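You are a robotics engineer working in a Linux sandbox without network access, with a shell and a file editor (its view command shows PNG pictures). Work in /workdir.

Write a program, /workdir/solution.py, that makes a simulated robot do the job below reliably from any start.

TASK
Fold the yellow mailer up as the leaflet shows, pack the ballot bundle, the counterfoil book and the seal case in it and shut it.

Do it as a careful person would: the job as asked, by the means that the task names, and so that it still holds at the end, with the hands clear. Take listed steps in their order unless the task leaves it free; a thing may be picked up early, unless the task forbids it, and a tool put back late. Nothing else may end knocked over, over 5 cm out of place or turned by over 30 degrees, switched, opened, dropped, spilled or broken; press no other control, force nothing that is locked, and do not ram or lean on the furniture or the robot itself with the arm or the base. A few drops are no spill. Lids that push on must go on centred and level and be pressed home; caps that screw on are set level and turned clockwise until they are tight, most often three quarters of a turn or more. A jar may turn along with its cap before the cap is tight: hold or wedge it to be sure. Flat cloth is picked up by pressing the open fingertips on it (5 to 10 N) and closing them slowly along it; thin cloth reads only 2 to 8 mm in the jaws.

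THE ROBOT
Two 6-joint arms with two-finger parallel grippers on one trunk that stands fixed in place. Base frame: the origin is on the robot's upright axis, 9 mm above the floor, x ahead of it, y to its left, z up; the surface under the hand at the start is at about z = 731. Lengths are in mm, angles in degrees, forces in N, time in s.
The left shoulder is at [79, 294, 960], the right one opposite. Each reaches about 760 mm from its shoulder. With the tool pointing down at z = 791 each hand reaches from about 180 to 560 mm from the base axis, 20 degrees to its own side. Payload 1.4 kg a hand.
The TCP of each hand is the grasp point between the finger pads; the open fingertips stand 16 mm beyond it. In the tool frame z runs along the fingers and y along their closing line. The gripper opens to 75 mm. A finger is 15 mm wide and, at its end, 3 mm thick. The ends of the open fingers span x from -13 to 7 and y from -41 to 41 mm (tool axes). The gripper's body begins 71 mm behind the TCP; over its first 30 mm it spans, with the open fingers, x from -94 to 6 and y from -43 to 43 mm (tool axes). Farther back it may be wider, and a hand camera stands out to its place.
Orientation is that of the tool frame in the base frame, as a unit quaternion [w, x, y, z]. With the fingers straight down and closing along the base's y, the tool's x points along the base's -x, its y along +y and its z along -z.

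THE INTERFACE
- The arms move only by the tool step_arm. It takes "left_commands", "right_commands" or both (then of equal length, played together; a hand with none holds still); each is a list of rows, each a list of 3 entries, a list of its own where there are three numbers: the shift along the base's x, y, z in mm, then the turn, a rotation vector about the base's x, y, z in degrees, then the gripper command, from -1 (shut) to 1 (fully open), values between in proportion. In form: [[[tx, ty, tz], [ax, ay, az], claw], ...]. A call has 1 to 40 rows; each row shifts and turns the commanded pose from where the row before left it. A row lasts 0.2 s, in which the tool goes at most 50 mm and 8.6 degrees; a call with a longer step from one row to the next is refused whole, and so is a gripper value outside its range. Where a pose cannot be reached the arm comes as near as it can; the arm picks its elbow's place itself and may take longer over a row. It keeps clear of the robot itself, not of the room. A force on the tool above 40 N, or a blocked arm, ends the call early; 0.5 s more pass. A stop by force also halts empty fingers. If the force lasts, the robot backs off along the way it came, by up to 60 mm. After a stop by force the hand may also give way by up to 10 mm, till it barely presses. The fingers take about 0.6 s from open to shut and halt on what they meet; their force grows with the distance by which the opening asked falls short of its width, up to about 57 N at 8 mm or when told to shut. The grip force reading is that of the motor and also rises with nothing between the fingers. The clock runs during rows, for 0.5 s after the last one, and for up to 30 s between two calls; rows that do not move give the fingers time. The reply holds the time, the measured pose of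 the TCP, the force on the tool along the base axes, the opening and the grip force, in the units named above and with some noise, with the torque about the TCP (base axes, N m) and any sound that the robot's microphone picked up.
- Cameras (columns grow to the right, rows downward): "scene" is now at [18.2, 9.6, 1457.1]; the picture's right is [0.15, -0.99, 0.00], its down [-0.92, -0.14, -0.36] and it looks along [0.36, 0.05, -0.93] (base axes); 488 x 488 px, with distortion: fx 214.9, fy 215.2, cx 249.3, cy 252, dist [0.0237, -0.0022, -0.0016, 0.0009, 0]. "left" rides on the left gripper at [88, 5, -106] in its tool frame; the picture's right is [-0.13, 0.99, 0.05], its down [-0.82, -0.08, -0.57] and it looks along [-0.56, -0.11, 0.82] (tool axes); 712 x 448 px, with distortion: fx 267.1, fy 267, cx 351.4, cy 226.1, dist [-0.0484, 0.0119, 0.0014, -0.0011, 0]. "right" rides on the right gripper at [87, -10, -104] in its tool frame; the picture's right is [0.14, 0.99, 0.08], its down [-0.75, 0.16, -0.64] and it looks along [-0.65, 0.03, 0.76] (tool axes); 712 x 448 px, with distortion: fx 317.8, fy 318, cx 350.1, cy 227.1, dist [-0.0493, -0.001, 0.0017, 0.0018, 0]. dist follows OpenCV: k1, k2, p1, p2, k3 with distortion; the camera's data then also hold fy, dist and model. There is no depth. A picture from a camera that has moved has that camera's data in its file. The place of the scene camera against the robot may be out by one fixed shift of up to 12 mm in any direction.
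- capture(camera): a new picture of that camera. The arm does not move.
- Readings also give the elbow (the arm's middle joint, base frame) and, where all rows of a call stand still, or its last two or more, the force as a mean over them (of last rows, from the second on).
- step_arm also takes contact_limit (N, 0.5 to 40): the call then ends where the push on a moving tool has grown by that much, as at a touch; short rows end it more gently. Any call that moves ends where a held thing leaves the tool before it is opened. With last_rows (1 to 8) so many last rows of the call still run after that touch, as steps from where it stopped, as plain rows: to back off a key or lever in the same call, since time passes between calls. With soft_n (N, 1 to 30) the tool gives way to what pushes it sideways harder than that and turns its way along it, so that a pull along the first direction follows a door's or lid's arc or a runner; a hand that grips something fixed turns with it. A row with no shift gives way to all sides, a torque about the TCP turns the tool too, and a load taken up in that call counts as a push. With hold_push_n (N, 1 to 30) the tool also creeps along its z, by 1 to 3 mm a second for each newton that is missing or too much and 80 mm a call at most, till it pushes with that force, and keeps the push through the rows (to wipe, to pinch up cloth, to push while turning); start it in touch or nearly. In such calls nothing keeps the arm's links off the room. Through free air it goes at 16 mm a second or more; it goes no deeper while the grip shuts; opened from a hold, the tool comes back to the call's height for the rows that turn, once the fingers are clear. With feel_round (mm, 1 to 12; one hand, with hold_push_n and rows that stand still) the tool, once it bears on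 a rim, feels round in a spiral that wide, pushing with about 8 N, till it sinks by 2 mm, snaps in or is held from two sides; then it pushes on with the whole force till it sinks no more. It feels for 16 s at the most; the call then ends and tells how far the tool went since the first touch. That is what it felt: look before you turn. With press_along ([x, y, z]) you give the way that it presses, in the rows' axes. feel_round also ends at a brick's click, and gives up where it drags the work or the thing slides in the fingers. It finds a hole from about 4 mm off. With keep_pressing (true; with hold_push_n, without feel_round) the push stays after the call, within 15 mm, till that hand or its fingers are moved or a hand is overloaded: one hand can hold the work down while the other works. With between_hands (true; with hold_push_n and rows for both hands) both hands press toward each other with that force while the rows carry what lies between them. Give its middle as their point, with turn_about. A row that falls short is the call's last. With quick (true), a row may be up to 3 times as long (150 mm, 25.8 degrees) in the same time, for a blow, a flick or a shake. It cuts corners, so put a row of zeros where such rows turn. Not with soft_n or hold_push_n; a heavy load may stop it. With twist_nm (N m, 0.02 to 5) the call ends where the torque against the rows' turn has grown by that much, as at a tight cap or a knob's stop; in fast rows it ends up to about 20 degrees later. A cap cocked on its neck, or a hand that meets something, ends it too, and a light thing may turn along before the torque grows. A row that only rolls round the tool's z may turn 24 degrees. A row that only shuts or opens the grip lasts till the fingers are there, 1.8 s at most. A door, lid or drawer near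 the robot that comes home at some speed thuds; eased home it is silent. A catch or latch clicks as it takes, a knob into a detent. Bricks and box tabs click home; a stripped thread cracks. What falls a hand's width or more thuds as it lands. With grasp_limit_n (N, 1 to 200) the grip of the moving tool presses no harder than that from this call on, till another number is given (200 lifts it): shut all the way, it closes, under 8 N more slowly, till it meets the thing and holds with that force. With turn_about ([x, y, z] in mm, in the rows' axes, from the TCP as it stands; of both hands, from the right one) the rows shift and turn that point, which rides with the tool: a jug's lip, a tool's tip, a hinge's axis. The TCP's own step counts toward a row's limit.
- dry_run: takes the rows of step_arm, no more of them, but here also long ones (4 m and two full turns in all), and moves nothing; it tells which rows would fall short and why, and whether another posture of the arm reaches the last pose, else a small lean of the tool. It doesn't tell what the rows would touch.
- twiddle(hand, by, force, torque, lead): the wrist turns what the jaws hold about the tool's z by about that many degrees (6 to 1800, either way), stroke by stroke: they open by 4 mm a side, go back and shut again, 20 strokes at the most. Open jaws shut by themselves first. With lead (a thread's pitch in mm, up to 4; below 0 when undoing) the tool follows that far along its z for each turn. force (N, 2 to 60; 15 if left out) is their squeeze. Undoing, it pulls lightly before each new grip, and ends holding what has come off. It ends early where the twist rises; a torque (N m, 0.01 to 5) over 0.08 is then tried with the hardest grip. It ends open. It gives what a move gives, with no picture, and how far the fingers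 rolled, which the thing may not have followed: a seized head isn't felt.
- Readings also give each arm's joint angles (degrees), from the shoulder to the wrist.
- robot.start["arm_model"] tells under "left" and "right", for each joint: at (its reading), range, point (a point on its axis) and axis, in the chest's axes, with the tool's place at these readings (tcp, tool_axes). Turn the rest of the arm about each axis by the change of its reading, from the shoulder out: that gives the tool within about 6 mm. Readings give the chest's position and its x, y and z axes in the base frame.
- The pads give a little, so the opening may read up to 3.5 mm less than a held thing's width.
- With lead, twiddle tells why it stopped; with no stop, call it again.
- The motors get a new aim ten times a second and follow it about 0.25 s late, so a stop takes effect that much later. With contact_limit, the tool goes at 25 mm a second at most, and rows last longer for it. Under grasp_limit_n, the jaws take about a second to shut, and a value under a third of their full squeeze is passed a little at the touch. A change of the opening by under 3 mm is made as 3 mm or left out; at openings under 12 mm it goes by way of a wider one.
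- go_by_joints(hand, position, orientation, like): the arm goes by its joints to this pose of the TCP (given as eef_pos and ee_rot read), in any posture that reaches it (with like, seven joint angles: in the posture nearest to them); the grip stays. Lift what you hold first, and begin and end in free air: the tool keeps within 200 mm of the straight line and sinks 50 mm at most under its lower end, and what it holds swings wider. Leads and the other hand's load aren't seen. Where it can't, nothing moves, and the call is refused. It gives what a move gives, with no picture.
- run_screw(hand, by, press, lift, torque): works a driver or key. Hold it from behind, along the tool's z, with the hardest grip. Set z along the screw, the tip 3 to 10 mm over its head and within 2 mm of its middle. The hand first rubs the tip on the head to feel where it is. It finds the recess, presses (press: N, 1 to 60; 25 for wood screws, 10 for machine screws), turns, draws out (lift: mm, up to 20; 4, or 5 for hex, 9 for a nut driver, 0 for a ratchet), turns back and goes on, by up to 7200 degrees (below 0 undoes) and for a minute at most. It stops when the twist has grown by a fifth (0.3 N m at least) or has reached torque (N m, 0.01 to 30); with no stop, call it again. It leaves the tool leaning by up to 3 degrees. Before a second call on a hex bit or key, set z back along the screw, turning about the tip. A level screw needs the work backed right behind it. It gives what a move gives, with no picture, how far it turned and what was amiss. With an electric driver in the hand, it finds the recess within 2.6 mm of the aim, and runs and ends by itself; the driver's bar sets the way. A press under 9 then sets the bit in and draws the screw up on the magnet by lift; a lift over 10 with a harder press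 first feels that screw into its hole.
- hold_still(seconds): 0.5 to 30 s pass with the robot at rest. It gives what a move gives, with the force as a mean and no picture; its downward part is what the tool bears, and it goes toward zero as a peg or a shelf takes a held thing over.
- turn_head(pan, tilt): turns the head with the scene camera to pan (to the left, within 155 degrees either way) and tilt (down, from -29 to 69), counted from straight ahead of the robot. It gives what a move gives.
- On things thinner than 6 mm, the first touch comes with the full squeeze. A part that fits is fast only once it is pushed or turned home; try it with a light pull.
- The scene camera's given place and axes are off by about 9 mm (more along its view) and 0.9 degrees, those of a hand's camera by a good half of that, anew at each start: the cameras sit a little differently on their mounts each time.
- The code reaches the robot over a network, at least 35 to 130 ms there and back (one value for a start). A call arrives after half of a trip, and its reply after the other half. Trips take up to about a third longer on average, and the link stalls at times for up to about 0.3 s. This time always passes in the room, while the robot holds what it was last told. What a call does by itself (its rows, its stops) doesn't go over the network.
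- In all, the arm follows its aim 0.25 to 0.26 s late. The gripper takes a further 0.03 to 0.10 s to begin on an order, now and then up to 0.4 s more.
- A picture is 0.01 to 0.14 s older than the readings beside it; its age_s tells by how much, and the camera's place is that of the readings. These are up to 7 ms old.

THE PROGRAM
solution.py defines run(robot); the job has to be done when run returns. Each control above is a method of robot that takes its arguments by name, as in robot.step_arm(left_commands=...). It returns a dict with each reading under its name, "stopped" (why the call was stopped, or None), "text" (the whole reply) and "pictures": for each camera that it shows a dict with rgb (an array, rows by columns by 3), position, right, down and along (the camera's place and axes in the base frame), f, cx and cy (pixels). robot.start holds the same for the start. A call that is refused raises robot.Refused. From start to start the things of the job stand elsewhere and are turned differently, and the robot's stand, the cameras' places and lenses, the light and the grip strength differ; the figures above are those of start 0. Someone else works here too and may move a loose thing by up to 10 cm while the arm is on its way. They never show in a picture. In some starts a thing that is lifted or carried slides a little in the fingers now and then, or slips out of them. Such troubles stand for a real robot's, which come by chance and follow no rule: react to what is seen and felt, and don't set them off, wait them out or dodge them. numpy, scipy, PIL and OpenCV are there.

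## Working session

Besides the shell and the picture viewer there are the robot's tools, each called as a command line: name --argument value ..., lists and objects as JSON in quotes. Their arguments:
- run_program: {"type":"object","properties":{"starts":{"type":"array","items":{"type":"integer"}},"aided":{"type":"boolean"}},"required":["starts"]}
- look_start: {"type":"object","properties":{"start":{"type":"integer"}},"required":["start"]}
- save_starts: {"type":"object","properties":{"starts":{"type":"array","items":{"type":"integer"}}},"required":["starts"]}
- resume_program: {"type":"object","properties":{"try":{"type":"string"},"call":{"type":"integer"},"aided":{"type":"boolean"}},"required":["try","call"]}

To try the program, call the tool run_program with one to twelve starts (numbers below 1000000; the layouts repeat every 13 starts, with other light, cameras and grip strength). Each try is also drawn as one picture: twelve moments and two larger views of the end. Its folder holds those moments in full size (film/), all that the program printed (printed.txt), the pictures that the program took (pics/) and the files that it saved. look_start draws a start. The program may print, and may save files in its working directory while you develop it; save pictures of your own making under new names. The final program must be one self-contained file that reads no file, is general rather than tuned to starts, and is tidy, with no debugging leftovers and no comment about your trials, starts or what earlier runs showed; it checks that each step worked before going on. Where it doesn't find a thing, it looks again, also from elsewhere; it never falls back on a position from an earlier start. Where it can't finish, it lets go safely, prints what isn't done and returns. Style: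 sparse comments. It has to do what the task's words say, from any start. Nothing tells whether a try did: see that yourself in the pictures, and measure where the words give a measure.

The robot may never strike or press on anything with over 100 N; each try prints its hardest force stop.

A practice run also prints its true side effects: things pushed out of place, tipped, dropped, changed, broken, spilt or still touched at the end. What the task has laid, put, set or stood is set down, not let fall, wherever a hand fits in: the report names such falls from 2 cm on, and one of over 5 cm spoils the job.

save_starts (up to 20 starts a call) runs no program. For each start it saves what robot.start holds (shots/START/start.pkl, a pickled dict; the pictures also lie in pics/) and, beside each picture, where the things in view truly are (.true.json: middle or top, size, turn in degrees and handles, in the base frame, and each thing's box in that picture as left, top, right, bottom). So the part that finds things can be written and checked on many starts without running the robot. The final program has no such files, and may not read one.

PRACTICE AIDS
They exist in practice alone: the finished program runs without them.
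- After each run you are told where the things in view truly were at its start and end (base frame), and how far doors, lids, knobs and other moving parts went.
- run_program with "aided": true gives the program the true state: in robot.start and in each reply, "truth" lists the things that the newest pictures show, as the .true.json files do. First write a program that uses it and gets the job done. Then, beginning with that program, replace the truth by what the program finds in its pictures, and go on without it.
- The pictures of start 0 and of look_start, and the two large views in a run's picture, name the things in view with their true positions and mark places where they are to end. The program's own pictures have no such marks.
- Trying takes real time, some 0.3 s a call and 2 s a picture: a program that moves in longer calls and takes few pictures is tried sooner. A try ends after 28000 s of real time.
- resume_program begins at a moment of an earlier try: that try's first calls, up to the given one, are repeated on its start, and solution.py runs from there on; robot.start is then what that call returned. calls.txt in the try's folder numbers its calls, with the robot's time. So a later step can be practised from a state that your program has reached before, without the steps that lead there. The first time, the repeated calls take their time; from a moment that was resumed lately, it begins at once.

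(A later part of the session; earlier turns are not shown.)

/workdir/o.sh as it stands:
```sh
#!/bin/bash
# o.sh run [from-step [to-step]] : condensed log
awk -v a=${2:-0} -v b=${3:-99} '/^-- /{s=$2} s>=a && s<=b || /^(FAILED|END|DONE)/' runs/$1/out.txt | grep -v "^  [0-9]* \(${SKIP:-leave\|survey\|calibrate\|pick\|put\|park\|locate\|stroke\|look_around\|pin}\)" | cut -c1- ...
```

```bash
cd /workdir; ./o.sh 077_start10 9 | sed 's/ [lr][tio]=[0-9/]*//g' | head -90
```

```text
-- 13 pack the ballot bundle
 * 412 spot scene ballot bundle False [628 368 7] err [1 -8 -1]
 * 414 spot scene ballot bundle True [627 362 9] err [3 -2 1]
 * 415 spot scene ballot bundle True [627 362 9] err [3 -2 1]
 * 417 spot left ballot bundle True [628 364 9] err [2 -4 1]
  422 pack l[-23 288 110]e[0 -1 0]F[2 0 -1]g54 box[0 -1 0] 
 * 424 see 0.98 [408 2 -1] box[1 -2 0]
  425 pack l[-8 38 105]e[-1 1 -2]F[-1 1 0]g54 box[1 -2 0] 
  430 pack l[-67 248 132]e[3 4 -1]F[-1 0 -1]g18 box[1 -2 0] 
 * 434 see 0.98 [409 1 0] box[0 -1 0]
 * 434 spot scene ballot bundle True [419 41 177] err [-1 -1 -1]
== 13 call 435 t=766
-- 14 pack the counterfoil book
 * 435 spot scene counterfoil book False [431 -387 6] err [2 -2 1]
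 * 437 spot scene counterfoil book True [430 -387 6] err [3 -2 1]
 * 438 spot scene counterfoil book True [430 -387 6] err [3 -2 1]
 * 440 spot right counterfoil book True [430 -393 6] err [3 4 1]
  445 pack r[-23 288 110]e[0 0 3]F[1 0 0]g46 box[0 -1 0] 
 * 447 see 0.99 [408 0 0] box[0 0 0]
  448 pack r[-8 38 105]e[-2 0 -2]F[-2 2 -1]g46 box[0 0 0] 
  453 pack r[-64 250 132]e[-1 0 0]F[-1 1 0]g9 box[0 0 0] 
 * 457 see 0.98 [409 1 0] box[0 -1 0]
 * 457 spot scene counterfoil book True [420 -39 0] err [2 0 0]
== 14 call 458 t=804
-- 15 pack the seal case
 * 458 spot scene seal case False [508 404 13] err [7 -4 0]
 * 460 spot scene seal case True [511 401 12] err [4 0 -1]
 * 461 spot scene seal case True [511 401 12] err [4 0 -1]
  462 spread l[5 0 57]e[-4 1 -2]F[0 1 2]g0 box[0 -1 0] 
  463 spread l[5 0 7]e[-1 -1 1]F[0 0 0]g0 box[0 -1 0] 
  464 spread l[5 0 7]e[0 -1 0]F[-2 1 1]g55 box[0 -1 0] 
  465 spread l[-67 248 132]e[2 0 -1]F[-1 0 -1]g4 box[0 -1 0] 
 * 467 spot left seal case True [511 406 12] err [4 -5 -1]
  472 pack l[-23 250 110]e[1 -3 1]F[2 0 0]g48 box[0 -1 0] 
 * 474 see 0.98 [409 2 -1] box[0 -2 0]
  475 pack l[-8 0 105]e[-1 -1 -1]F[-2 2 -1]g48 box[0 -2 0] 
  480 pack l[-67 248 132]e[2 3 -4]F[0 1 0]g7 box[0 -2 0] 
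 * 484 see 0.99 [409 1 0] box[0 -1 0]
 * 484 spot scene seal case True [419 -6 3] err [-1 8 3]
== 15 call 485 t=854
-- 16 fold the left wing
  486 clamp r[-14 105 44]e[-2 -2 1]F[0 0 1]g40 box[0 -1 0] 
  487 clamp r[-14 105 44]e[-2 1 -2]F[-2 1 1]g9 box[0 0 0] 
  488 tow r[-14 105 44]e[-3 0 -2]F[-1 0 5]g9 box[0 1 0] 
 * 490 see 0.96 [409 1 0] box[0 0 0] rbe=94/90
  491 fold_wing l[124 136 138]e[0 2 2]F[4 1 -1]g70 box[0 0 0] 
  492 fold_wing l[65 50 138]e[0 2 3]F[-3 1 0]g11 r[-13 106 44]e[-3 0 -2]F[0 0 9]g9 box[-1 0 1] lw=171
  493 fold_wing l[65 50 138]e[1 1 2]F[0 0 0]g60 box[-1 0 1] lw=148
 * 499 see 0.98 [409 2 0] box[0 0 1] lw=95/94
== 16 call 500 t=889
-- 17 fold the right wing
  501 clamp l[-66 55 42]e[-3 0 -3]F[0 0 2]g40 box[0 0 1] 
  502 clamp l[-66 55 42]e[-3 0 -4]F[0 1 2]g2 box[-1 0 1] 
  503 tow l[-66 55 42]e[-4 2 -5]F[-2 4 4]g2 box[-1 1 1] 
 * 505 see 0.96 [409 1 0] box[0 0 0]
  506 fold_wing r[124 136 138]e[-2 -1 2]F[-2 0 -1]g70 box[0 0 0] 
  507 fold_wing r[65 50 138]e[1 1 1]F[-2 1 0]g11 l[-65 54 42]e[-3 2 -5]F[0 0 5]g2 box[1 0 0] rw=171
  508 fold_wing r[65 50 138]e[1 0 1]F[-3 0 1]g60 box[1 0 0] rw=146
 * 514 see 0.97 [410 2 1] box[0 -1 -1] rbe=95/90 rw=92/93
== 17 call 515 t=928
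-- 18 fold the tuck
  516 clamp l[-66 55 42]e[-1 -2 1]F[-1 1 2]g40 box[0 -1 -1] 
  517 clamp l[-66 55 42]e[-1 -1 -1]F[0 -1 0]g2 box[0 -1 -1] 
  518 tow l[-66 55 42]e[-1 1 -1]F[0 1 6]g2 box[0 0 1] 
 * 520 see 0.95 [410 1 0] box[0 -1 0]
  521 crease_tuck r[70 40 236]e[0 1 1]F[-5 1 -1]g50 box[0 -1 0] 
  522 crease_tuck r[70 40 236]e[1 1 2]F[-4 0 0]g2 box[0 -1 0] 
  524 crease_tuck r[86 40 195]e[1 3 2]F[-5 3 2]g2 l[-66 54 42]e[-4 0 -1]F[3 0 3]g2 box[-1 0 -1] b=84 lid=-17 tuck=107
  525 crease_tuck r[44 40 227]e[1 2 2]F[-2 2 0]g2 l[-66 54 42]e[-3 1 -1]F[-2 3 7]g2 box[-1 0 -1] b=90 lid=-2 tuck=44
  526 crease_tuck r[44 40 227]e[2 1 3]F[-2 0 0]g30 box[-1 0 -1] 
 * 532 see 0.92 [410 1 0] box[-1 0 0] tuck=46/nan rbe=95/90
== 18 call 533 t=970
-- 19 shut the lid
  534 shut r[85 48 240]e[2 2 0]F[-5 1 -1]g61 box[-1 0 0] 
  535 shut r[-34 48 91]e[-12 3 -15]F[-1 0 2]g41 box[16 2 4] lid=84 tuck=67
  536 shut l[-3 55 130]e[-3 -1 1]F[2 0 1]g0 box[17 2 5] 
  537 shut l[-13 55 104]e[-9 8 -14]F[1 0 0]g0 box[17 2 5] 
  538 shut r[-63 87 126]e[2 -1 5]F[1 -1 -1]g51 box[19 3 5] tuck=54
  539 shut r[-65 251 132]e[0 0 -1]F[-2 0 0]g0 box[19 3 5] 
  542 shut l[-18 55 75]e[8 -1 5]F[1 0 11]g0 box[19 3 5] lid=87 tuck=44
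  543 shut l[-18 55 143]e[0 -2 4]F[-1 1 -2]g0 box[19 3 5] lid=56
 * 547 see 0.96 [428 4 5] box[1 0 0] lid=55/55
  >> 548 ['right hand out of reach, approached as far as the arm can: row 16 (row 16: joint 4 at its end (1 is at the shoulder); short by 9.0 mm and 5.0 degrees)']
  548 shut r[20 228 215]e[0 0 0]F[-1 -1 0]g62 box[1 0 0] 
!! fold the lid: a pose is out of reach
  549 let_go l[-60 253 134]e[2 2 1]F[-1 1 0]g15 box[1 0 0] 
  550 let_go r[20 228 215]e[1 -1 -2]F[-2 0 1]g74 box[1 0 0] 
  551 let_go l[-70 279 177]e[2 3 3]F[0 0 -1]g15 box[1 0 0] 
  >> 552 ['right hand out of reach, approached as far as the arm can: row 1 (row 1: joint 4 at its end (1 is at the shoulder); short by 8.0 mm and 0.0 degrees)']
  552 let_go r[20 229 213]e[0 0 0]F[-3 0 0]g74 box[1 0 0] 
```

```bash
cd /workdir && ls && wc -l src/*.py && cat src/job.py
```

```text
__pycache__
crop.py
exp
fake.py
last.sh
lid.sh
mk.sh
o.sh
old
pics
runs
sheet.py
shots
solution.py
src
start0
tmp
v.sh
  133 src/arms.py
   95 src/base.py
  110 src/cam.py
   86 src/card.py
  109 src/dev.py
  202 src/dev0.py
  142 src/eyes.py
   79 src/items.py
  454 src/job.py
  170 src/kin.py
  246 src/pack.py
 1826 total


ERECT = {name: 90.0 * (name not in ("lid", "tuck") and "wing" not in name) for name in CREASES}
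PIVOT = vec(60, 0, 0)


def under_lid(angle, v=106, r=150, push=(0, 0), hinge=66.5, behind=0):
    """The fingertip from the side behind the lid, which is turned like a page; push is across and along it."""
    out, normal = vec(cos(angle), 0, sin(angle)), vec(-sin(angle), 0, cos(angle))
    tip = vec(hinge, v, 0) + (r + 66.5 - hinge) * out - behind * normal
    dip, = lookup(tip[2], (5, 33), (55, 8)) if angle < 60 else lookup(angle, (60, 8), (90, 15), (165, 45))
    slant, = lookup(angle, (0, 20), (30, 15), (90, 12), (165, -10))
    way = vec(cos(dip) * sin(slant), -cos(dip) * cos(slant), -sin(dip))
    return pointing(tip, way, force=push[0] * normal - push[1] * out)


def behind_lid(angle, r, push=(0, 0)):
    return under_lid(angle, 65, r, push, behind=4)


def on_side_wall(u, z, lean=30, grip=0, push=0):
    return aim([u, 104.7, z], 0, lean, 0, grip, force=[0, 0, -push])


def with_lid(step, angle):
    return step.within(about([66.5, 0, 72.8], [0, -angle, 0]))


class Job(Packer):
    """Folds the mailer, step by step."""

    def calibrate(self, frame, *aims):
        views = [self.scene]
        for step in aims:
            self.go(BOTH, step.but(grip=75), frame=frame, rest=1)
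            views += self.capture(*SIDE)
        self.box.fit(views, (50, 40, 30, 20, 12, 8, 5, 3, 3), learn=True)
        return views

    def look_around(self):
        self.go(BOTH, ASIDE)
        self.arms.reply = self.robot.turn_head(pan=0, tilt=62)
        self.box.search(*self.capture("scene"))
        self.box.fit([self.scene], (20, 12, 8))
        self.calibrate(pose([400, 0, self.table]), aim([-30, 230, 150], 30, 15), aim([-40, 150, 90], 30, 25, -90),
                       aim([-70, 130, 130], 10, 10, -30), aim([20, 190, 140], 55, -3, 88))
        self.top, self.leaflet = map_table(self.scene, self.box.frame, self.box.fold)
        for name in ITEMS:
            self.locate(name)

    def refine(self):
        views = self.calibrate(self.box.frame, aim([-25, 140, 40], 8, 8), aim([0, 150, 90], 30, 25, -90),
                               aim([110, 160, 70], 55, 5, -35), aim([-30, 170, 70], 40, 10, 80))
        for hand in SIDE:
            self.box.fit_fingertips([view for view in views if view.camera == hand])
        self.survey()

    def station(self, x):
        """The most central pose at this distance in which the mailer keeps clear of the leaflet."""
        clear = distance(self.leaflet)
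        frames = [pose([x, y, self.box.frame[2, 3]], rz(y / 15)) for y in sorted(range(-100, 101, 10), key=abs)]
        return max(frames, key=lambda frame: min(clear[shadow(frame, self.box.fold)].min(), 12))

    def route(self, goal):
        """Poses through which the blank can be slid and turned to a goal."""
        start, clear = self.box.frame, distance(self.leaflet)

        def strokes(*stops):
            frames = []
            for A, B in zip(stops, stops[1:]):
                count = int(max(abs(heading(inv(A) @ B)) / 42, norm(B[:3, 3] - A[:3, 3]) / 170)) + 1
                frames += [blend(A @ pose(PIVOT), B @ pose(PIVOT), (k + 1) / count) @ pose(-PIVOT) for k in range(count)]
            return frames

        def turned_at(x, y):
            return strokes(start, *[pose([x, y, T[2, 3]], T[:3, :3]) @ pose(-PIVOT) for T in (start, goal)], goal)

        if abs(heading(inv(start) @ goal)) < 42:
            return strokes(start, goal)
        centres = sorted(((x, y) for x in (450, 430, 410) for y in range(-60, 121, 20)),
                         key=lambda c: np.hypot(c[0] - 450, c[1]))
        return turned_at(*max(centres, key=lambda c: min(values_at(clear, c), 305)))

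    def stroke(self, goal):
        """Slides the blank under two fingertips."""
        start = self.box.frame
        middle = heading(blend(start, goal, 0.5))
        grab, span = (pose([-5, 0, 0]), 195) if abs(middle) < 20 else (pose([5, 0, 0], rz(-middle)), 120)
        frames = start @ grab, goal @ grab
        fingers = {hand: max((aim([0, span, 0], 14, lean).of(hand) for lean in (10, 20, 0, 30, -10)), key=lambda a: min(
            ease(hand, *[a.but([0, 0, z]).within(T) for T in frames for z in (0, 70)]), 20)) for hand in SIDE}
        begin, end = ({hand: a.within(frame) for hand, a in fingers.items()} for frame in frames)
        way = {hand: end[hand].tip - begin[hand].tip for hand in SIDE}
        self.arms.move({hand: [a.but([0, 0, 80]), a.but([0, 0, 40])] for hand, a in begin.items()}, rest=1)
        if self.box.agreement(self.capture("left")[0]) < 0.5:
            raise Trouble("the mailer has moved")
        self.arms.move({hand: [a.but([0, 0, 10]), a.but([0, 0, 1], force=[0, 0, -7])] for hand, a in begin.items()}, mm=10)
        due = {hand: self.arms.at(hand)[:3, 3] + way[hand] for hand in SIDE}
        self.arms.move({hand: [a.but([0, 0, 1], force=3 * unit(way[hand]) - [0, 0, 7])] for hand, a in end.items()},
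                       mm=8, deg=3)
        self.arms.move({hand: [a.but(np.clip(due[hand] - self.arms.at(hand)[:3, 3], -25, 25) * [1, 1, 0], force=a.force)]
                        for hand, a in self.arms.aim.items()}, mm=8)
        self.arms.move({hand: [a.but([0, 0, 2]), a.but([0, 0, 70])] for hand, a in end.items()}, mm=15)
        self.box.frame = goal

    def is_at(self, x, leeway=1.0):
        off = inv(self.station(x)) @ self.box.frame
        return (abs(vec(*off[:2, 3], heading(off))) < leeway * vec(10, 14, 4)).all()

    def slide(self, x):
        self.attempt("slide the mailer", lambda: self.stroke(self.next_stroke(self.station(x))), lambda: self.is_at(x),
                     tries=20)

    def next_stroke(self, goal):
        frames = self.route(goal)
        step = inv(self.box.frame) @ frames[0]
        return frames[1 if len(frames) > 1 and norm(apply(step, PIVOT) - PIVOT) < 40 and abs(heading(step)) < 5 else 0]

    def clear_space(self):
        stops = [self.box.frame, *self.route(self.station(360)), self.station(405)]
        self.swept = np.any([shadow(blend(A, B, s), self.box.fold) for A, B in zip(stops, stops[1:])
                             for s in np.linspace(0, 1, 7)], 0)
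        zones = [(-60, 60, 250, 400), (170, 300, 100, 325), (-60, 60, -300, -250)]
        self.elbowroom = cover([apply(self.station(x), [[a, c, 0], [b, c, 0], [b, d, 0], [a, d, 0]])
                                for (a, b, c, d), x in zip(zones, (395, 360, 405))])
        taken, obstacles = distance(self.swept | self.elbowroom) < 4, standing(pose([410, 0, self.table]), ERECT)
        for name in sorted(ITEMS, key=lambda item: -abs(self.items[item][1, 3])):
            first = self.items[name]
            if values_at(taken, footprint(name, first)).any() or not best_grasp(first, obstacles):
                parked = []
                self.attempt(f"put the {name} aside", lambda: parked.append(self.park(name, obstacles)), lambda: parked)

    def pin(self, hand, spot, push, *approach):
        """Holds the mailer down with a fingertip."""
        self.go(hand, *[spot.but(shift) for shift in approach or [(0, 0, 70)]], spot.but([0, 0, 9]))
        self.go(hand, spot.but(force=[0, 0, -push]), mm=5, rest=1)
        self.glance(OTHER[hand])

    def lift_wing(self):
        """Bends the left wing up by its edge, so that a finger can get under the lid."""
        def at_edge(angle, push=6.0, lift=0.0):
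            return aim([210, 96.7 + 64 * cos(angle), level + 64 * sin(angle)], 12, 14, 0, 20, 1,
                       rx(angle) @ [0, -push, lift])

        self.slide(360)
        self.pin("right", aim([180, 45, 1], 25, 20, 20), 9)
        beside = aim([210, 171, -7], 12, 14, 0, 20, 1)
        self.go("left", beside.but([0, 4, 47]), beside.but([0, 1, 15]))
        self.go("left", beside, mm=4)
        level = self.miss("left")[2] - 7
        self.go("left", at_edge(0).but([0, 10, 0], force=[0, 0, -1.5]), at_edge(0, 2.5, -1.5), at_edge(0, 6.7, -1.5), mm=4)
        self.go("left", at_edge(0), at_edge(14, 6, 1.4), at_edge(28, 6, 2.1), at_edge(41, 5.5, 3), at_edge(55, 5, 3),
                mm=6, rest=1)
        self.leave("left", [0, 8, 1], [0, 16, 3], [0, 30, 5])
        self.leave("right", [0, 0, 60])

    def reach_under_lid(self):
        self.go("left", under_lid(1, 190).but([0, 0, 50]), under_lid(1, 180).but([0, 0, 10]))
        self.go("left", under_lid(1, 175), under_lid(1), mm=8)

    def crease_front(self):
        """Turns the whole blank about the front crease, after which the front wall stays a little raised."""
        self.slide(360)
        self.pin("right", pointing([-85, 10, 1], [0.1, -0.4, -1], [-0.3, 1, 0]), 12)
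        self.reach_under_lid()
        self.go("left", *[under_lid(a, push=(1, 0), hinge=-66.5) for a in (4, 10, 20, 30, 45, 60, 70)], mm=15)
        self.go("left", *[under_lid(a, hinge=-66.5) for a in (45, 30, 15, 8, 4)],
                *[under_lid(2, v) for v in (106, 130, 180)], under_lid(2, 190).but([0, 0, 50]), mm=20)
        self.leave("right", [0, 0, 80])

    def raise_front(self):
        def outside(angle, push=0):
            out, normal = vec(-cos(angle), 0, sin(angle)), vec(sin(angle), 0, cos(angle))
            r, gap, tilt, lean, rise = lookup(angle, (20, 67, 13, 30, 29, 50), (50, 62, 9, 30, 33, 25),
                                              (80, 58, 2, 30, 35, 0), (120, 60, 2, 30, 35, -40), (150, 60, 2, 25, 35, -80))
            return aim(vec(-66.5, 28, 0) + r * out - gap * normal, tilt, lean, -90, 36 if angle < 100 else 20, -1,
                       push * vec(cos(rise), 0, sin(rise)))

        self.slide(410)
        self.pin("right", aim([75, 30, 1], 35, 0, 0), 15, [-30, 100, 115], [-20, 0, 105])
        start = self.box.fold["front"]
        before = aim([-81 - 73 * cos(start), 28, 65 * sin(start)], 30, 18, -90, 36, -1)
        self.go("left", before.but([0, 50, 60]), before)
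        self.go("left", outside(start), mm=8)
        self.braced("left", *[outside(a, min(a / 12, 5)) for a in (35, 50, 70, 95, 115, 130) if a > start], share=0.8, mm=8)
        self.braced("left", outside(140, 8), outside(150, 13), outside(158, 17), share=0.5, mm=8, rest=7)
        self.braced("left", *[outside(a) for a in (135, 110, 85, 65)], mm=12)
        self.leave("left", [-10, 0, 60])
        self.leave("right", [-20, 0, 105], [-30, 100, 115])

    def crease_back(self):
        self.slide(360)
        self.pin("right", aim([15, 5, 1], 20, 8, -75), 12, [-30, 100, 115], [-20, 0, 105])
        self.reach_under_lid()
        self.braced("left", *[under_lid(a, push=(2, 0)) for a in (10, 20, 30, 45, 60, 75, 88)], mm=12)
        self.braced("left", *[under_lid(a) for a in (60, 45, 30, 20)], mm=20)
        self.leave("right", [0, 0, 50], [0, 170, 90])
        self.leave("left", [0, 90, 0])

    def raise_back(self):
        def on_wall(angle, r, push=0):
            tip = vec(66.5 + r * cos(angle) + 4 * sin(angle), 50, r * sin(angle) - 4 * cos(angle))
            return pointing(tip, [-0.05, -0.6, -1], [-1, 0.3, 0], [-0.3 * push, 0, -push])

        self.slide(360)
        self.pin("right", pointing([10, 190, 1], [0.2, -0.45, -1], [-1, 0.3, 0]), 14)
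        start = self.box.fold["back"] - 9
        self.go("left", under_lid(start, 200, 200), under_lid(start, 106, 200), behind_lid(start + 2, 200))
        self.go("left", *[behind_lid(angle, r, (1.5, 1.5)) for angle, r in (
            (45, 200), (60, 195), (75, 190), (90, 175), (105, 160), (120, 140), (128, 120)) if angle > start], mm=12)
        self.go("left", *[on_wall(a, 58, push) for a, push in ((132, 4), (142, 7), (152, 12), (158, 17))], mm=8, rest=5)
        self.go("left", on_wall(140, 58), on_wall(125, 65), behind_lid(110, 90), behind_lid(90, 100),
                behind_lid(70, 100), mm=12)
        self.leave("right", [-5, 20, 25], [-50, 60, 80])
        self.go("left", aim([120, 130, 100], 70, 20), aim([110, 200, 100], 60, 25))

    def fold_ears(self, hand):
        def behind(end, angle, push=0, r=45, up=0):
            out, normal = vec(-end * sin(angle), cos(angle), 0), vec(-end * cos(angle), -sin(angle), 0)
            z, *attitude = lookup(angle, (20, 13, 35, 25, 80), (100, 18, 43, -8, 75)) if end < 0 else lookup(
                angle, (0, 20, 50, 0, -45), (50, 22, 60, 5, -25), (90, 24, 62, 15, -5), (125, 28, 58, 30, 15),
                (160, 32, 53, 38, 35))
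            return aim(vec(end * 69, 105, z + up) + r * out - 6 * normal, *attitude, force=push * normal)

        self.slide(402)
        self.pin(OTHER[hand], aim([0, 46, 1], 20, 8, -75), 15, [-35, 100, 115], [-25, 0, 105])
        for end, name in ((1, hand + " back ear"), (-1, hand + " front ear")):
            start = min(self.box.fold[name], 0) - 20
            if self.box.fold[name] < 80:
                self.go(hand, behind(end, -20, r=110, up=60), behind(end, start + 4, r=85, up=12), behind(end, start))
                self.braced(hand, *[behind(end, a, 1.5) for a in (-15, 0, 20, 40, 60, 90)],
                            *[behind(end, a, 2.5) for a in (110, 130, 150, 168)], mm=8, rest=5)
                self.braced(hand, *[behind(end, a) for a in (140, 110, 80)], mm=12)
                self.leave(hand, [0, 70, 40])
        self.leave(OTHER[hand], [-25, 0, 105], [-35, 100, 115])

    def clamp(self, hand, grasp, approach, squeeze, thickness):
        """Holds the mailer by a wall."""
        self.go(hand, grasp.but(approach, 40), grasp.but(grip=40))
        self.go(hand, grasp.but(), grasp_limit_n=squeeze, rest=3)
        if abs(self.arms.opening(hand) - thickness) > 0.55 * thickness:
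            raise Trouble("the wall is not between the fingers")

    def press_lid_forward(self, hand, r):
        start = self.box.fold["back"] - 15
        self.go(hand, aim([100, 220, r], 60, 25), under_lid(start, 190, r), behind_lid(start, r))
        self.go(hand, behind_lid(78, r, (1, 0)), behind_lid(92, r, (1.5, 0)), mm=10)

    def release_lid(self, hand, r):
        self.go(hand, behind_lid(75, r), behind_lid(65, r), mm=8)
        self.go(hand, under_lid(62, 180, r), aim([100, 210, r], 60, 25), HOME)

    def reach_under_side(self, hand, z):
        self.go(hand, aim([-25, 285, z + 35], 57, 10), aim([-25, 280, z], 57, 10))
        self.go(hand, aim([-25, 235, z], 57, 10), mm=8)

    def roll_over(self, hand):
        """Raises a side wall with one finger and bends its inner half over the other finger."""
        def outside(angle):
            tilt, lean, grip = lookup(angle, (0, 57, 10, 0), (25, 75, 15, 0), (50, 75, 22, 0), (70, 75, 28, 31),
                                      (90, 65, 28, 62), (100, 60, 28, 62))
            return aim([0, 108.3 + 124 * cos(angle) + 3 * sin(angle), 124 * sin(angle)], tilt, lean, 0, grip, -1,
                       1.5 * vec(0, -sin(angle), cos(angle)))

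        self.box.fold.update({hand + " outer": 8.0, hand + " top": 4.0, hand + " inner": 3.0})
        self.glance(*SIDE, creases=["back"])
        self.braced(hand, *[outside(a) for a in (10, 25, 40, 55, 70, 85, 95)], mm=10)
        self.braced(hand, *[self.rolling(a) for a in (30, 50, 75, 90, 105)], mm=8)

    @staticmethod
    def rolling(angle):
        v, z, tilt, lean, grip = lookup(angle, (20, 91, 124, 55, 27, 65), (50, 68, 112, 40, 27, 66), (75, 55, 93, 27, 27, 68),
                                        (90, 52, 79, 24, 27, 68), (110, 55, 60, 16, 28, 61), (135, 65, 41, 4, 30, 50),
                                        (160, 82, 28, -5, 33, 33), (180, 100, 24, -2, 33, 9))
        force = 3.5 * vec(0, -cos(angle), -sin(angle)) if angle < 100 else vec(0, 0, -1.5)
        return aim([8, v, z], tilt, lean, 0, grip, -1, force)

    def roll_in(self, hand):
        self.go(hand, *[self.rolling(a) for a in (122, 135, 148, 160, 170, 180)], mm=4, rest=2, grasp_limit_n=200)

    def seat(self, hand):
        """Leans on the rolled wall, squeezes its tabs over their slots and lets them sink in till they click."""
        for push, squeeze in ((18, 14), (22, 14), (25, 20), (25, 11), (27, 25), (27, 14)):
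            leaning = on_side_wall(12, 16, 33, 14).but(force=[0.13 * push, 0, -push])
            self.go(hand, leaning.but(grip=0, force=leaning.force), mm=5, rest=4, grasp_limit_n=squeeze)
            self.go(hand, leaning, rest=3)
            if self.arms.clicks:
                break
        else:
            self.go(hand, *[self.rolling(a).but() for a in (180, 160, 135, 110, 100)], mm=8)
            raise Trouble("the tabs do not click")
        self.box.fast |= {name for name in CREASES if hand in name and "wing" not in name}
        self.box.fold.update(dict.fromkeys(self.box.fast, 90.0), front=88.0, back=90.0)
        self.go(hand, on_side_wall(12, 19, 33, 14), on_side_wall(12, 19, 33, 30), on_side_wall(4, 45, 33, 30), mm=8)
        self.go(hand, on_side_wall(-32, 110, 33, 30), HOME)

    def first_side(self):
        def on_front_wall(angle, push=0, tipped=0):
            step = aim([-66.5, 65, 45], 30, 0, -90, force=[0, 0, -push])
            return step.within(about([66.5, 0, 0], [0, tipped, 0]) @ about([-66.5, 0, 0], [0, angle - 90, 0]))

        self.slide(402)
        self.arms.clicks = 0
        self.clamp("right", on_front_wall(self.box.fold["front"]), [-5, 0, 60], 20, 3)
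        self.go("right", on_front_wall(80, 6), on_front_wall(96, 8), on_front_wall(88, 8), mm=6)
        self.press_lid_forward("left", 100)
        self.release_lid("left", 100)
        self.go("right", on_front_wall(88), on_front_wall(88, -1, 6), on_front_wall(88, -1, 13), mm=6)
        self.reach_under_side("left", 4)
        self.go("right", on_front_wall(88), on_front_wall(88, 8), mm=6)
        self.box.fold["front"] = 88.0
        self.roll_over("left")
        self.leave("right", [0, 0, 70], grip=40)
        self.press_lid_forward("right", 130)
        self.roll_in("left")
        self.release_lid("right", 130)
        self.seat("left")

    def tow(self, hand, grasp, approach, thickness):
        """Holds the mailer by a wall and draws it to its station."""
        self.clamp(hand, grasp, approach, 30, thickness)
        self.box.frame = self.station(410)
        self.go(hand, grasp, grasp.but(force=[0, 0, -4.5]), mm=8, deg=3, rest=1)
        self.glance(OTHER[hand], "scene")

    def hold_front_wall(self, hand):
        self.tow(hand, aim([-66.5, 55, 42], 35, 0, -90), [-10, 20, 63], 3)

    def hold_side_wall(self, hand):
        self.centre()
        self.tow(hand, on_side_wall(-14, 44, 31), [-20, 0, 65], 9)

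    def centre(self):
        if not self.is_at(410, 2.2):
            hand = "left" if self.box.frame[1, 3] > 0 else "right"
            self.hold_front_wall(hand)
            self.leave(hand, [-15, 40, 50], [-30, 120, 70], grip=30)
            self.survey()

    def second_side(self):
        def holding(push, tipped=0):
            return hold.but(force=[0, 0, -push]).within(about([0, 110, 0], [-tipped, 0, 0]))

        self.hold_side_wall("left")
        self.arms.clicks, hold = 0, self.here("left")
        self.go("left", holding(2, 4), holding(2, 8), mm=6, deg=3)
        self.reach_under_side("right", 20)
        self.go("left", holding(2), holding(5), mm=6, deg=3)
        self.roll_over("right")
        self.roll_in("right")
        self.seat("right")
        self.leave("left", [-15, 0, 50], [-35, 0, 70], grip=30)

    def load(self, name):
        self.centre()
        self.pack(name)

    def fold_wing(self, hand):
        def around(angle, push=0, ahead=0):
            grip, = lookup(angle, (95, 70), (120, 54), (150, 32), (175, 11))
            return aim([66.5 - ahead - 47 * sin(angle) + 3 * cos(angle), 96.7 + 47 * cos(angle) + 2 * sin(angle), 138],
                       55, -3, 88, grip, 1, [-0.7 * push * max(cos(angle), 0), -push * sin(angle), 0])

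        if hand == "left":
            self.hold_side_wall("right")
        else:
            self.hold_front_wall("left")
        self.go(hand, around(-25).but([-50, 90, 0]), around(-25).but([0, 50, 0]), around(-25), grasp_limit_n=200)
        self.braced(hand, around(0), around(25, 1.2, 7), around(50, 2.4, 4),
                    *[around(a, 2.8) for a in (75, 95, 120, 150, 175)], mm=6, rest=8)
        self.go(hand, around(175).but(grip=60), rest=2)
        self.leave(hand, [-10, 80, 10], [-60, 170, 0])
        self.leave(OTHER[hand], [-15, 20, 50], [-35, 60, 75], grip=30)

    def crease_tuck(self):
        def pinching(lid, angle, grip=0, push=0):
            step = aim([66.5, 40, 236], 45, 0, -90, grip).within(about([66.5, 0, 202.2], [0, -angle, 0]))
            return with_lid(step, lid).but(force=[push, 0, 0])

        self.hold_front_wall("left")
        start = pinching(self.box.fold["lid"], self.box.fold["tuck"], 50)
        self.go("right", start.but([-60, 190, -20]), start.but([0, 110, 0]), start)
        self.go("right", start.but(grip=0), grasp_limit_n=200, rest=3)
        self.braced("right", pinching(-3, 50, 0, 2), pinching(-12, 85, 0, 2.5), pinching(-24, 108, 0, 3), mm=8, rest=1)
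        self.braced("right", pinching(-8, 70), pinching(0, 42), mm=8)
        self.go("right", pinching(0, 42, 30), rest=2)
        self.leave("right", [0, 85, 10], [-40, 190, 0])
        self.leave("left", [-15, 40, 50], [-30, 120, 70], grip=30)

    def shut(self):
        """The right hand spans lid and tuck and steers the tuck in behind the front wall; the left presses."""
        def spanning(lid, angle, slack, push=0):
            turn = min(lid, 30)
            grip = (40 * sin(angle) + 3) / cos(turn) + slack
            tip = vec(66.5 - 40 * sin(angle) + 1.5 * cos(angle), 48, 202.2 + 40 * cos(angle) + 1.5 * sin(angle))
            step = aim([0, 0, 0], 40, 0, -90, grip, -1).within(pose(tip, ry(turn)))
            return with_lid(step, lid).but(force=[0, 0, -push])

        def on_lid(angle, push=0, gap=2):
            out, normal = vec(-cos(angle), 0, sin(angle)), vec(sin(angle), 0, cos(angle))
            return aim(vec(66.5, 55, 72.8) + 85 * out + gap * normal, 50, 0, -90, force=[0, 0, -push])

        self.centre()
        start = spanning(0, 20, 45)
        self.go("right", start.but([-60, 180, -20]), start.but([0, 80, 0]), start)
        self.go("right", spanning(0, 55, 28, 1), spanning(0, 95, 15, 2), spanning(5, 115, 8, 2), spanning(20, 118, 5, 2),
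                spanning(30, 120, -2, 2), *[spanning(lid, 120, -2, 2.5) for lid in (45, 58, 70)], mm=6)
        self.go("left", on_lid(20, gap=50).but([0, 100, 0]), on_lid(20, gap=30))
        self.go("left", on_lid(20, 3), mm=6)
        last = self.here("right")
        self.go("right", last.but(grip=last.grip + 4), last.but(-60 * last.T[:3, 2], last.grip + 10), mm=8)
        self.go("right", HOME)
        self.go("left", on_lid(10, 4), on_lid(0, 4), on_lid(0, 10), mm=5, rest=2)
        self.go("left", on_lid(0), on_lid(0, gap=70), mm=8)

    def bend(self, act, least, *creases, also=(), tries=4):
        self.attempt("fold the " + " and the ".join(creases), act,
                     lambda: all(self.box.fold[crease] > least for crease in creases), *creases, *also, tries=tries)

    def steps(self):
        yield "find the things", self.look_around
        yield "clear a space", self.clear_space
        yield "lay the mailer straight", lambda: self.slide(360)
        yield "check the hands against the cameras", self.refine
        yield "lift a wing", lambda: self.bend(self.lift_wing, 8, "left wing", tries=10)
        yield "crease the front wall", lambda: self.bend(self.crease_front, 13, "front")
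        yield "raise the front wall", lambda: self.bend(self.raise_front, 70, "front", also=("left front ear", "right front ear"))
        yield "crease the back wall", lambda: self.bend(self.crease_back, 18, "back")
        yield "raise the back wall", lambda: self.bend(self.raise_back, 70, "back")
        for hand in ("right", "left"):
            yield f"fold the {hand} ears in", lambda h=hand: self.bend(
                lambda: self.fold_ears(h), 77, h + " back ear", h + " front ear", also=("front", "back"))
        for hand, act in (("left", self.first_side), ("right", self.second_side)):
            yield f"roll the {hand} wall in", lambda h=hand, a=act: self.attempt(
                f"latch the {h} wall", a, lambda: h + " inner" in self.box.fast, tries=1)
        for name in ITEMS:
            yield f"pack the {name}", lambda n=name: self.attempt(
                f"pack the {n}", lambda: self.load(n), lambda: self.is_packed(n), tries=6)
        for hand in SIDE:
            yield f"fold the {hand} wing", lambda h=hand: self.bend(lambda: self.fold_wing(h), 85, h + " wing")
        yield "fold the tuck", lambda: self.bend(self.crease_tuck, 28, "tuck")
        yield "shut the lid", lambda: self.bend(self.shut, 86, "lid")


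def run(robot):
    job = Job(robot)
    steps = list(job.steps())
    for number, (_, step) in enumerate(steps):
        try:
            step()
        except (Trouble, robot.Refused) as trouble:
            job.let_go()
            print(f"Stopped: {trouble}. Not done:", ", ".join(what for what, _ in steps[number:]))
            return
```

```bash
cd /workdir && cat src/arms.py src/base.py
```

```text
OTHER = {"left": "right", "right": "left"}
TIP = vec(-1, 0, 15.5)
JOINT_LAG = vec(0.25, 0.9, 0.55, 0.3, 0.37, 0.35)
JOINT_STIFFNESS = vec(80, 80, 80, 10, 10, 10)


class Trouble(Exception):
    """A step cannot go on as planned."""


class Aim:
    """Pose of the point between the fingertips, the opening, and the force to put on what they touch."""

    def __init__(self, T, grip=0.0, force=(0, 0, 0)):
        self.T, self.tip, self.grip, self.force = T, T[:3, 3], grip, np.asarray(force, float)

    def within(self, frame):
        return Aim(frame @ self.T, self.grip, frame[:3, :3] @ self.force)

    def of(self, hand):
        return Aim(mirrored(self.T, SIDE[hand]), self.grip, self.force * [1, SIDE[hand], 1])

    def but(self, shift=(0, 0, 0), grip=None, force=(0, 0, 0)):
        return Aim(pose(shift) @ self.T, self.grip if grip is None else grip, force)

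    def toward(self, goal, s):
        return Aim(blend(self.T, goal.T, s), self.grip + s * (goal.grip - self.grip),
                   self.force + s * (goal.force - self.force))

    def joints(self, hand):
        return inverse(self.T @ pose(-TIP), SIDE[hand])


def aim(tip, tilt=0, lean=0, spin=0, grip=0.0, finger=0, force=(0, 0, 0)):
    """An aim for the left hand, tilted outward and leant toward the robot; finger puts one fingertip at tip."""
    R = rx(-tilt) @ ry(-lean) @ rz(spin) @ DOWN
    return Aim(pose(tip - R[:, 1] * finger * grip / 2, R), grip, force)


def pointing(tip, way, camera=(-1, 0, 0), force=(0, 0, 0)):
    z = unit(way)
    x = unit(camera - np.dot(camera, z) * z)
    return Aim(pose(tip, np.array([x, np.cross(z, x), z]).T), 0.0, force)


class Arms:
    """Leads the fingertips through aims, making up for the joints' offsets, lag and softness."""

    def __init__(self, robot, tracker):
        self.robot, self.tracker, self.reply, self.clicks = robot, tracker, robot.start, 0
        self.trend, self.sag = ({hand: np.zeros(6) for hand in SIDE} for _ in range(2))
        self.take_stock()

    def take_stock(self):
        self.command = {hand: reading(self.reply, hand) for hand in SIDE}
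        self.aim = {hand: Aim(self.at(hand), np.clip(self.opening(hand), 0, 75)) for hand in SIDE}

    def opening(self, hand):
        return self.reply[hand + "_opening"]

    def at(self, hand):
        errors, q = self.tracker.errors[hand], inverse(reading(self.reply, hand), SIDE[hand])[0]
        return pose(errors[12:]) @ forward(q + errors[:6], SIDE[hand]) @ pose(TIP)

    def rows(self, paths, mm, deg, rest):
        steps = {hand: [self.aim[hand]] for hand in paths}
        for goals in zip(*paths.values()):
            legs = [(steps[hand], steps[hand][-1], goal) for hand, goal in zip(paths, goals)]
            count = max(max(norm(b.tip - a.tip) / mm, norm(rotvec(b.T[:3, :3] @ a.T[:3, :3].T)) / deg,
                            norm(b.force - a.force) / 2, abs(b.grip - a.grip) / 25, 1) for _, a, b in legs)
            for path, a, b in legs:
                path += [a.toward(b, s) for s in np.linspace(0, 1, int(np.ceil(count)) + 1)[1:]]
        return {hand: path + path[-1:] * rest for hand, path in steps.items()}

    def commands(self, hand, path):
        """The pose to command for each aim, and how far beyond the aim it lies."""
        poses = [self.command[hand]]
        strain = [norm(poses[0][:3, 3] - self.reply[hand + "_eef_pos"])]
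        joints = [step.but(-self.tracker.errors[hand][12:]).joints(hand)[0] for step in path]
        for before, q, step in zip(joints, joints[1:], path[1:]):
            J = jacobian(q, SIDE[hand], step.tip)
            give = J.T @ step.force / 1000 / JOINT_STIFFNESS
            give /= max(1, norm(J @ give) / 80)
            self.trend[hand] = np.clip(self.trend[hand] + (q - before) / 0.25, -1, 1)
            lead = JOINT_LAG * self.trend[hand] - self.sag[hand] + np.degrees(give)
            poses.append(forward(q - self.tracker.errors[hand][:6] + lead, SIDE[hand]))
            strain.append(norm(J @ give))
        return poses, strain

    def move(self, paths, mm=30, deg=6, rest=0, **options):
        steps = self.rows(paths, mm, deg, rest)
        total = max(map(len, steps.values())) - 1
        poses, strain = {hand: [self.command[hand]] * (total + 1) for hand in SIDE}, {}
        for hand in SIDE:
            if hand in paths:
                poses[hand], strain[hand] = self.commands(hand, steps[hand])
            else:
                steps[hand] = [self.aim[hand]] * (total + 1)
        moving, end = list(paths), 0
        for _ in range(total + 5):
            # The robot takes a quickly growing strain for a blocked arm, so it is built up over several calls.
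            begin, end = end, end + 1
            while end < min(begin + 40, total) and all(s[end + 1] < max(42, s[begin] + 20) for s in strain.values()):
                end += 1
            rows = {}
            for hand in moving:
                way = [self.command[hand]] + poses[hand][begin + 1:end + 1]
                rows[hand + "_commands"] = [
                    [(B[:3, 3] - A[:3, 3]).tolist(), rotvec(B[:3, :3] @ A[:3, :3].T).tolist(), step.grip / 37.5 - 1]
                    for A, B, step in zip(way, way[1:], steps[hand][begin + 1:])]
            self.reply = self.robot.step_arm(quick=True, **rows, **options)
            text, moving, options = self.reply["text"], list(paths), {}
            self.clicks += sum(line.count("click") for line in text.splitlines() if line.startswith("heard"))
            if self.reply["stopped"] or "out of reach" in text:
                self.take_stock()
                row = re.search(r"stopped in row (\d+).*left the tool", text)
                if not row:
                    raise Trouble(self.reply["stopped"] or "a pose is out of reach")
                moving, end = list(SIDE), begin + int(row[1]) - 1
                continue
            self.command = {hand: poses[hand][end] for hand in SIDE}
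            self.aim = {hand: steps[hand][end] for hand in SIDE}
            if end == total:
                return self.learn_sag(paths)
        raise Trouble("the move keeps being stopped")

    def learn_sag(self, paths):
        for hand, path in paths.items():
            miss = Aim(self.at(hand)).joints(hand)[0] - path[-1].joints(hand)[0]
            if not any(step.force.any() for step in path) and abs(miss).max() < 2:
                self.sag[hand] += 0.1 * miss


BOTH = "both"
HOME = aim([375, 250, 875], 30, 15)
ASIDE = aim([300, 480, 980], grip=75)
ROOM = np.eye(4)


class Worker:
    """Moves and looks in the mailer's frame. Aims are given for the left hand and mirrored for the right."""

    def __init__(self, robot):
        self.robot, self.box, self.scene = robot, Tracker(table=740), None
        self.arms = Arms(robot, self.box)

    def go(self, hand, *aims, frame=None, **options):
        abreast = pose([np.clip(self.box.frame[0, 3] - 440, -65, 0), 0, 0])
        frames = [abreast if a in (HOME, ASIDE) else self.box.frame if frame is None else frame for a in aims]
        self.arms.move({h: [a.of(h).within(T) for a, T in zip(aims, frames)] for h in SIDE if hand in (h, BOTH)},
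                       **options)

    def braced(self, hand, *aims, share=1.0, **options):
        """Moves one hand while the other, which holds the mailer, pushes against it."""
        path, hold = [a.of(hand).within(self.box.frame) for a in aims], self.arms.aim[OTHER[hand]]
        against = [hold.but(force=[*-share * a.force[:2], hold.force[2]]) for a in path]
        self.arms.move({hand: path, OTHER[hand]: against}, **options)

    def here(self, hand):
        return self.arms.aim[hand].within(inv(self.box.frame)).of(hand)

    def miss(self, hand):
        """How far the fingertips are from their aim."""
        return (self.arms.at(hand)[:3, 3] - self.arms.aim[hand].tip) @ self.box.frame[:3, :3] * [1, SIDE[hand], 1]

    def leave(self, hand, *shifts, grip=None):
        start = self.here(hand)
        self.go(hand, start.but(), start.but(grip=grip), *[start.but(shift, grip) for shift in shifts], HOME, mm=25)

    def capture(self, *cameras):
        views = [View(c, self.robot.capture(camera=c)["pictures"][c], self.arms.reply) for c in cameras]
        for view in views:
            view.settle(self.box.errors)
            if view.camera == "scene":
                self.scene = view
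        return views

    def glance(self, *cameras, creases=()):
        if self.box.follow(self.capture(*cameras), creases) < 0.6:
            raise Trouble("the mailer has moved")

    def find(self, views, creases=()):
        """Finds the mailer near where it was or anywhere else, and tells whether it is there."""
        before = self.box.frame, dict(self.box.fold)
        quality = self.box.follow(views, creases)
        if quality < 0.8:
            nearby = quality, self.box.frame, self.box.fold
            self.box.frame, self.box.fold = before
            self.box.search(self.scene)
            afar = self.box.follow(views, creases), self.box.frame, self.box.fold
            quality, self.box.frame, self.box.fold = max(nearby, afar, key=lambda fit: fit[0])
        return quality > 0.6

    def survey(self, *creases):
        """Finds the mailer's pose and the angles of these creases, from farther off if need be."""
        for outlook in (HOME, ASIDE, HOME):
            self.go(BOTH, outlook, rest=1)
            if self.find(self.capture(*CAMERAS), creases) and outlook is HOME:
                return
        raise Trouble("the mailer is not to be seen")

    def let_go(self):
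        """Takes the push off, opens the fingers and draws both hands back and up."""
        for shift in (0, 50, None):
            for hand in SIDE:
                now = Aim(self.arms.at(hand), np.clip(self.arms.opening(hand) + 15 * (shift == 0), 0, 75))
                rise = max(self.box.frame[2, 3] + 130 - now.tip[2], 0)
                way = vec(0, 30 * SIDE[hand], rise) if shift is None else -shift * now.T[:3, 2]
                try:
                    self.arms.move({hand: [now.but(way)]}, mm=15, rest=1)
                except (Trouble, self.robot.Refused):
                    self.arms.take_stock()

    def attempt(self, what, act, done, *creases, tries=4):
        """Repeats an action until its result is seen."""
        for _ in range(tries):
            if done():
                return
            try:
                act()
            except (Trouble, self.robot.Refused) as trouble:
                print(f"{what}: {trouble}")
                self.let_go()
            self.survey(*creases)
        if not done():
            raise Trouble(f"could not {what}")
```

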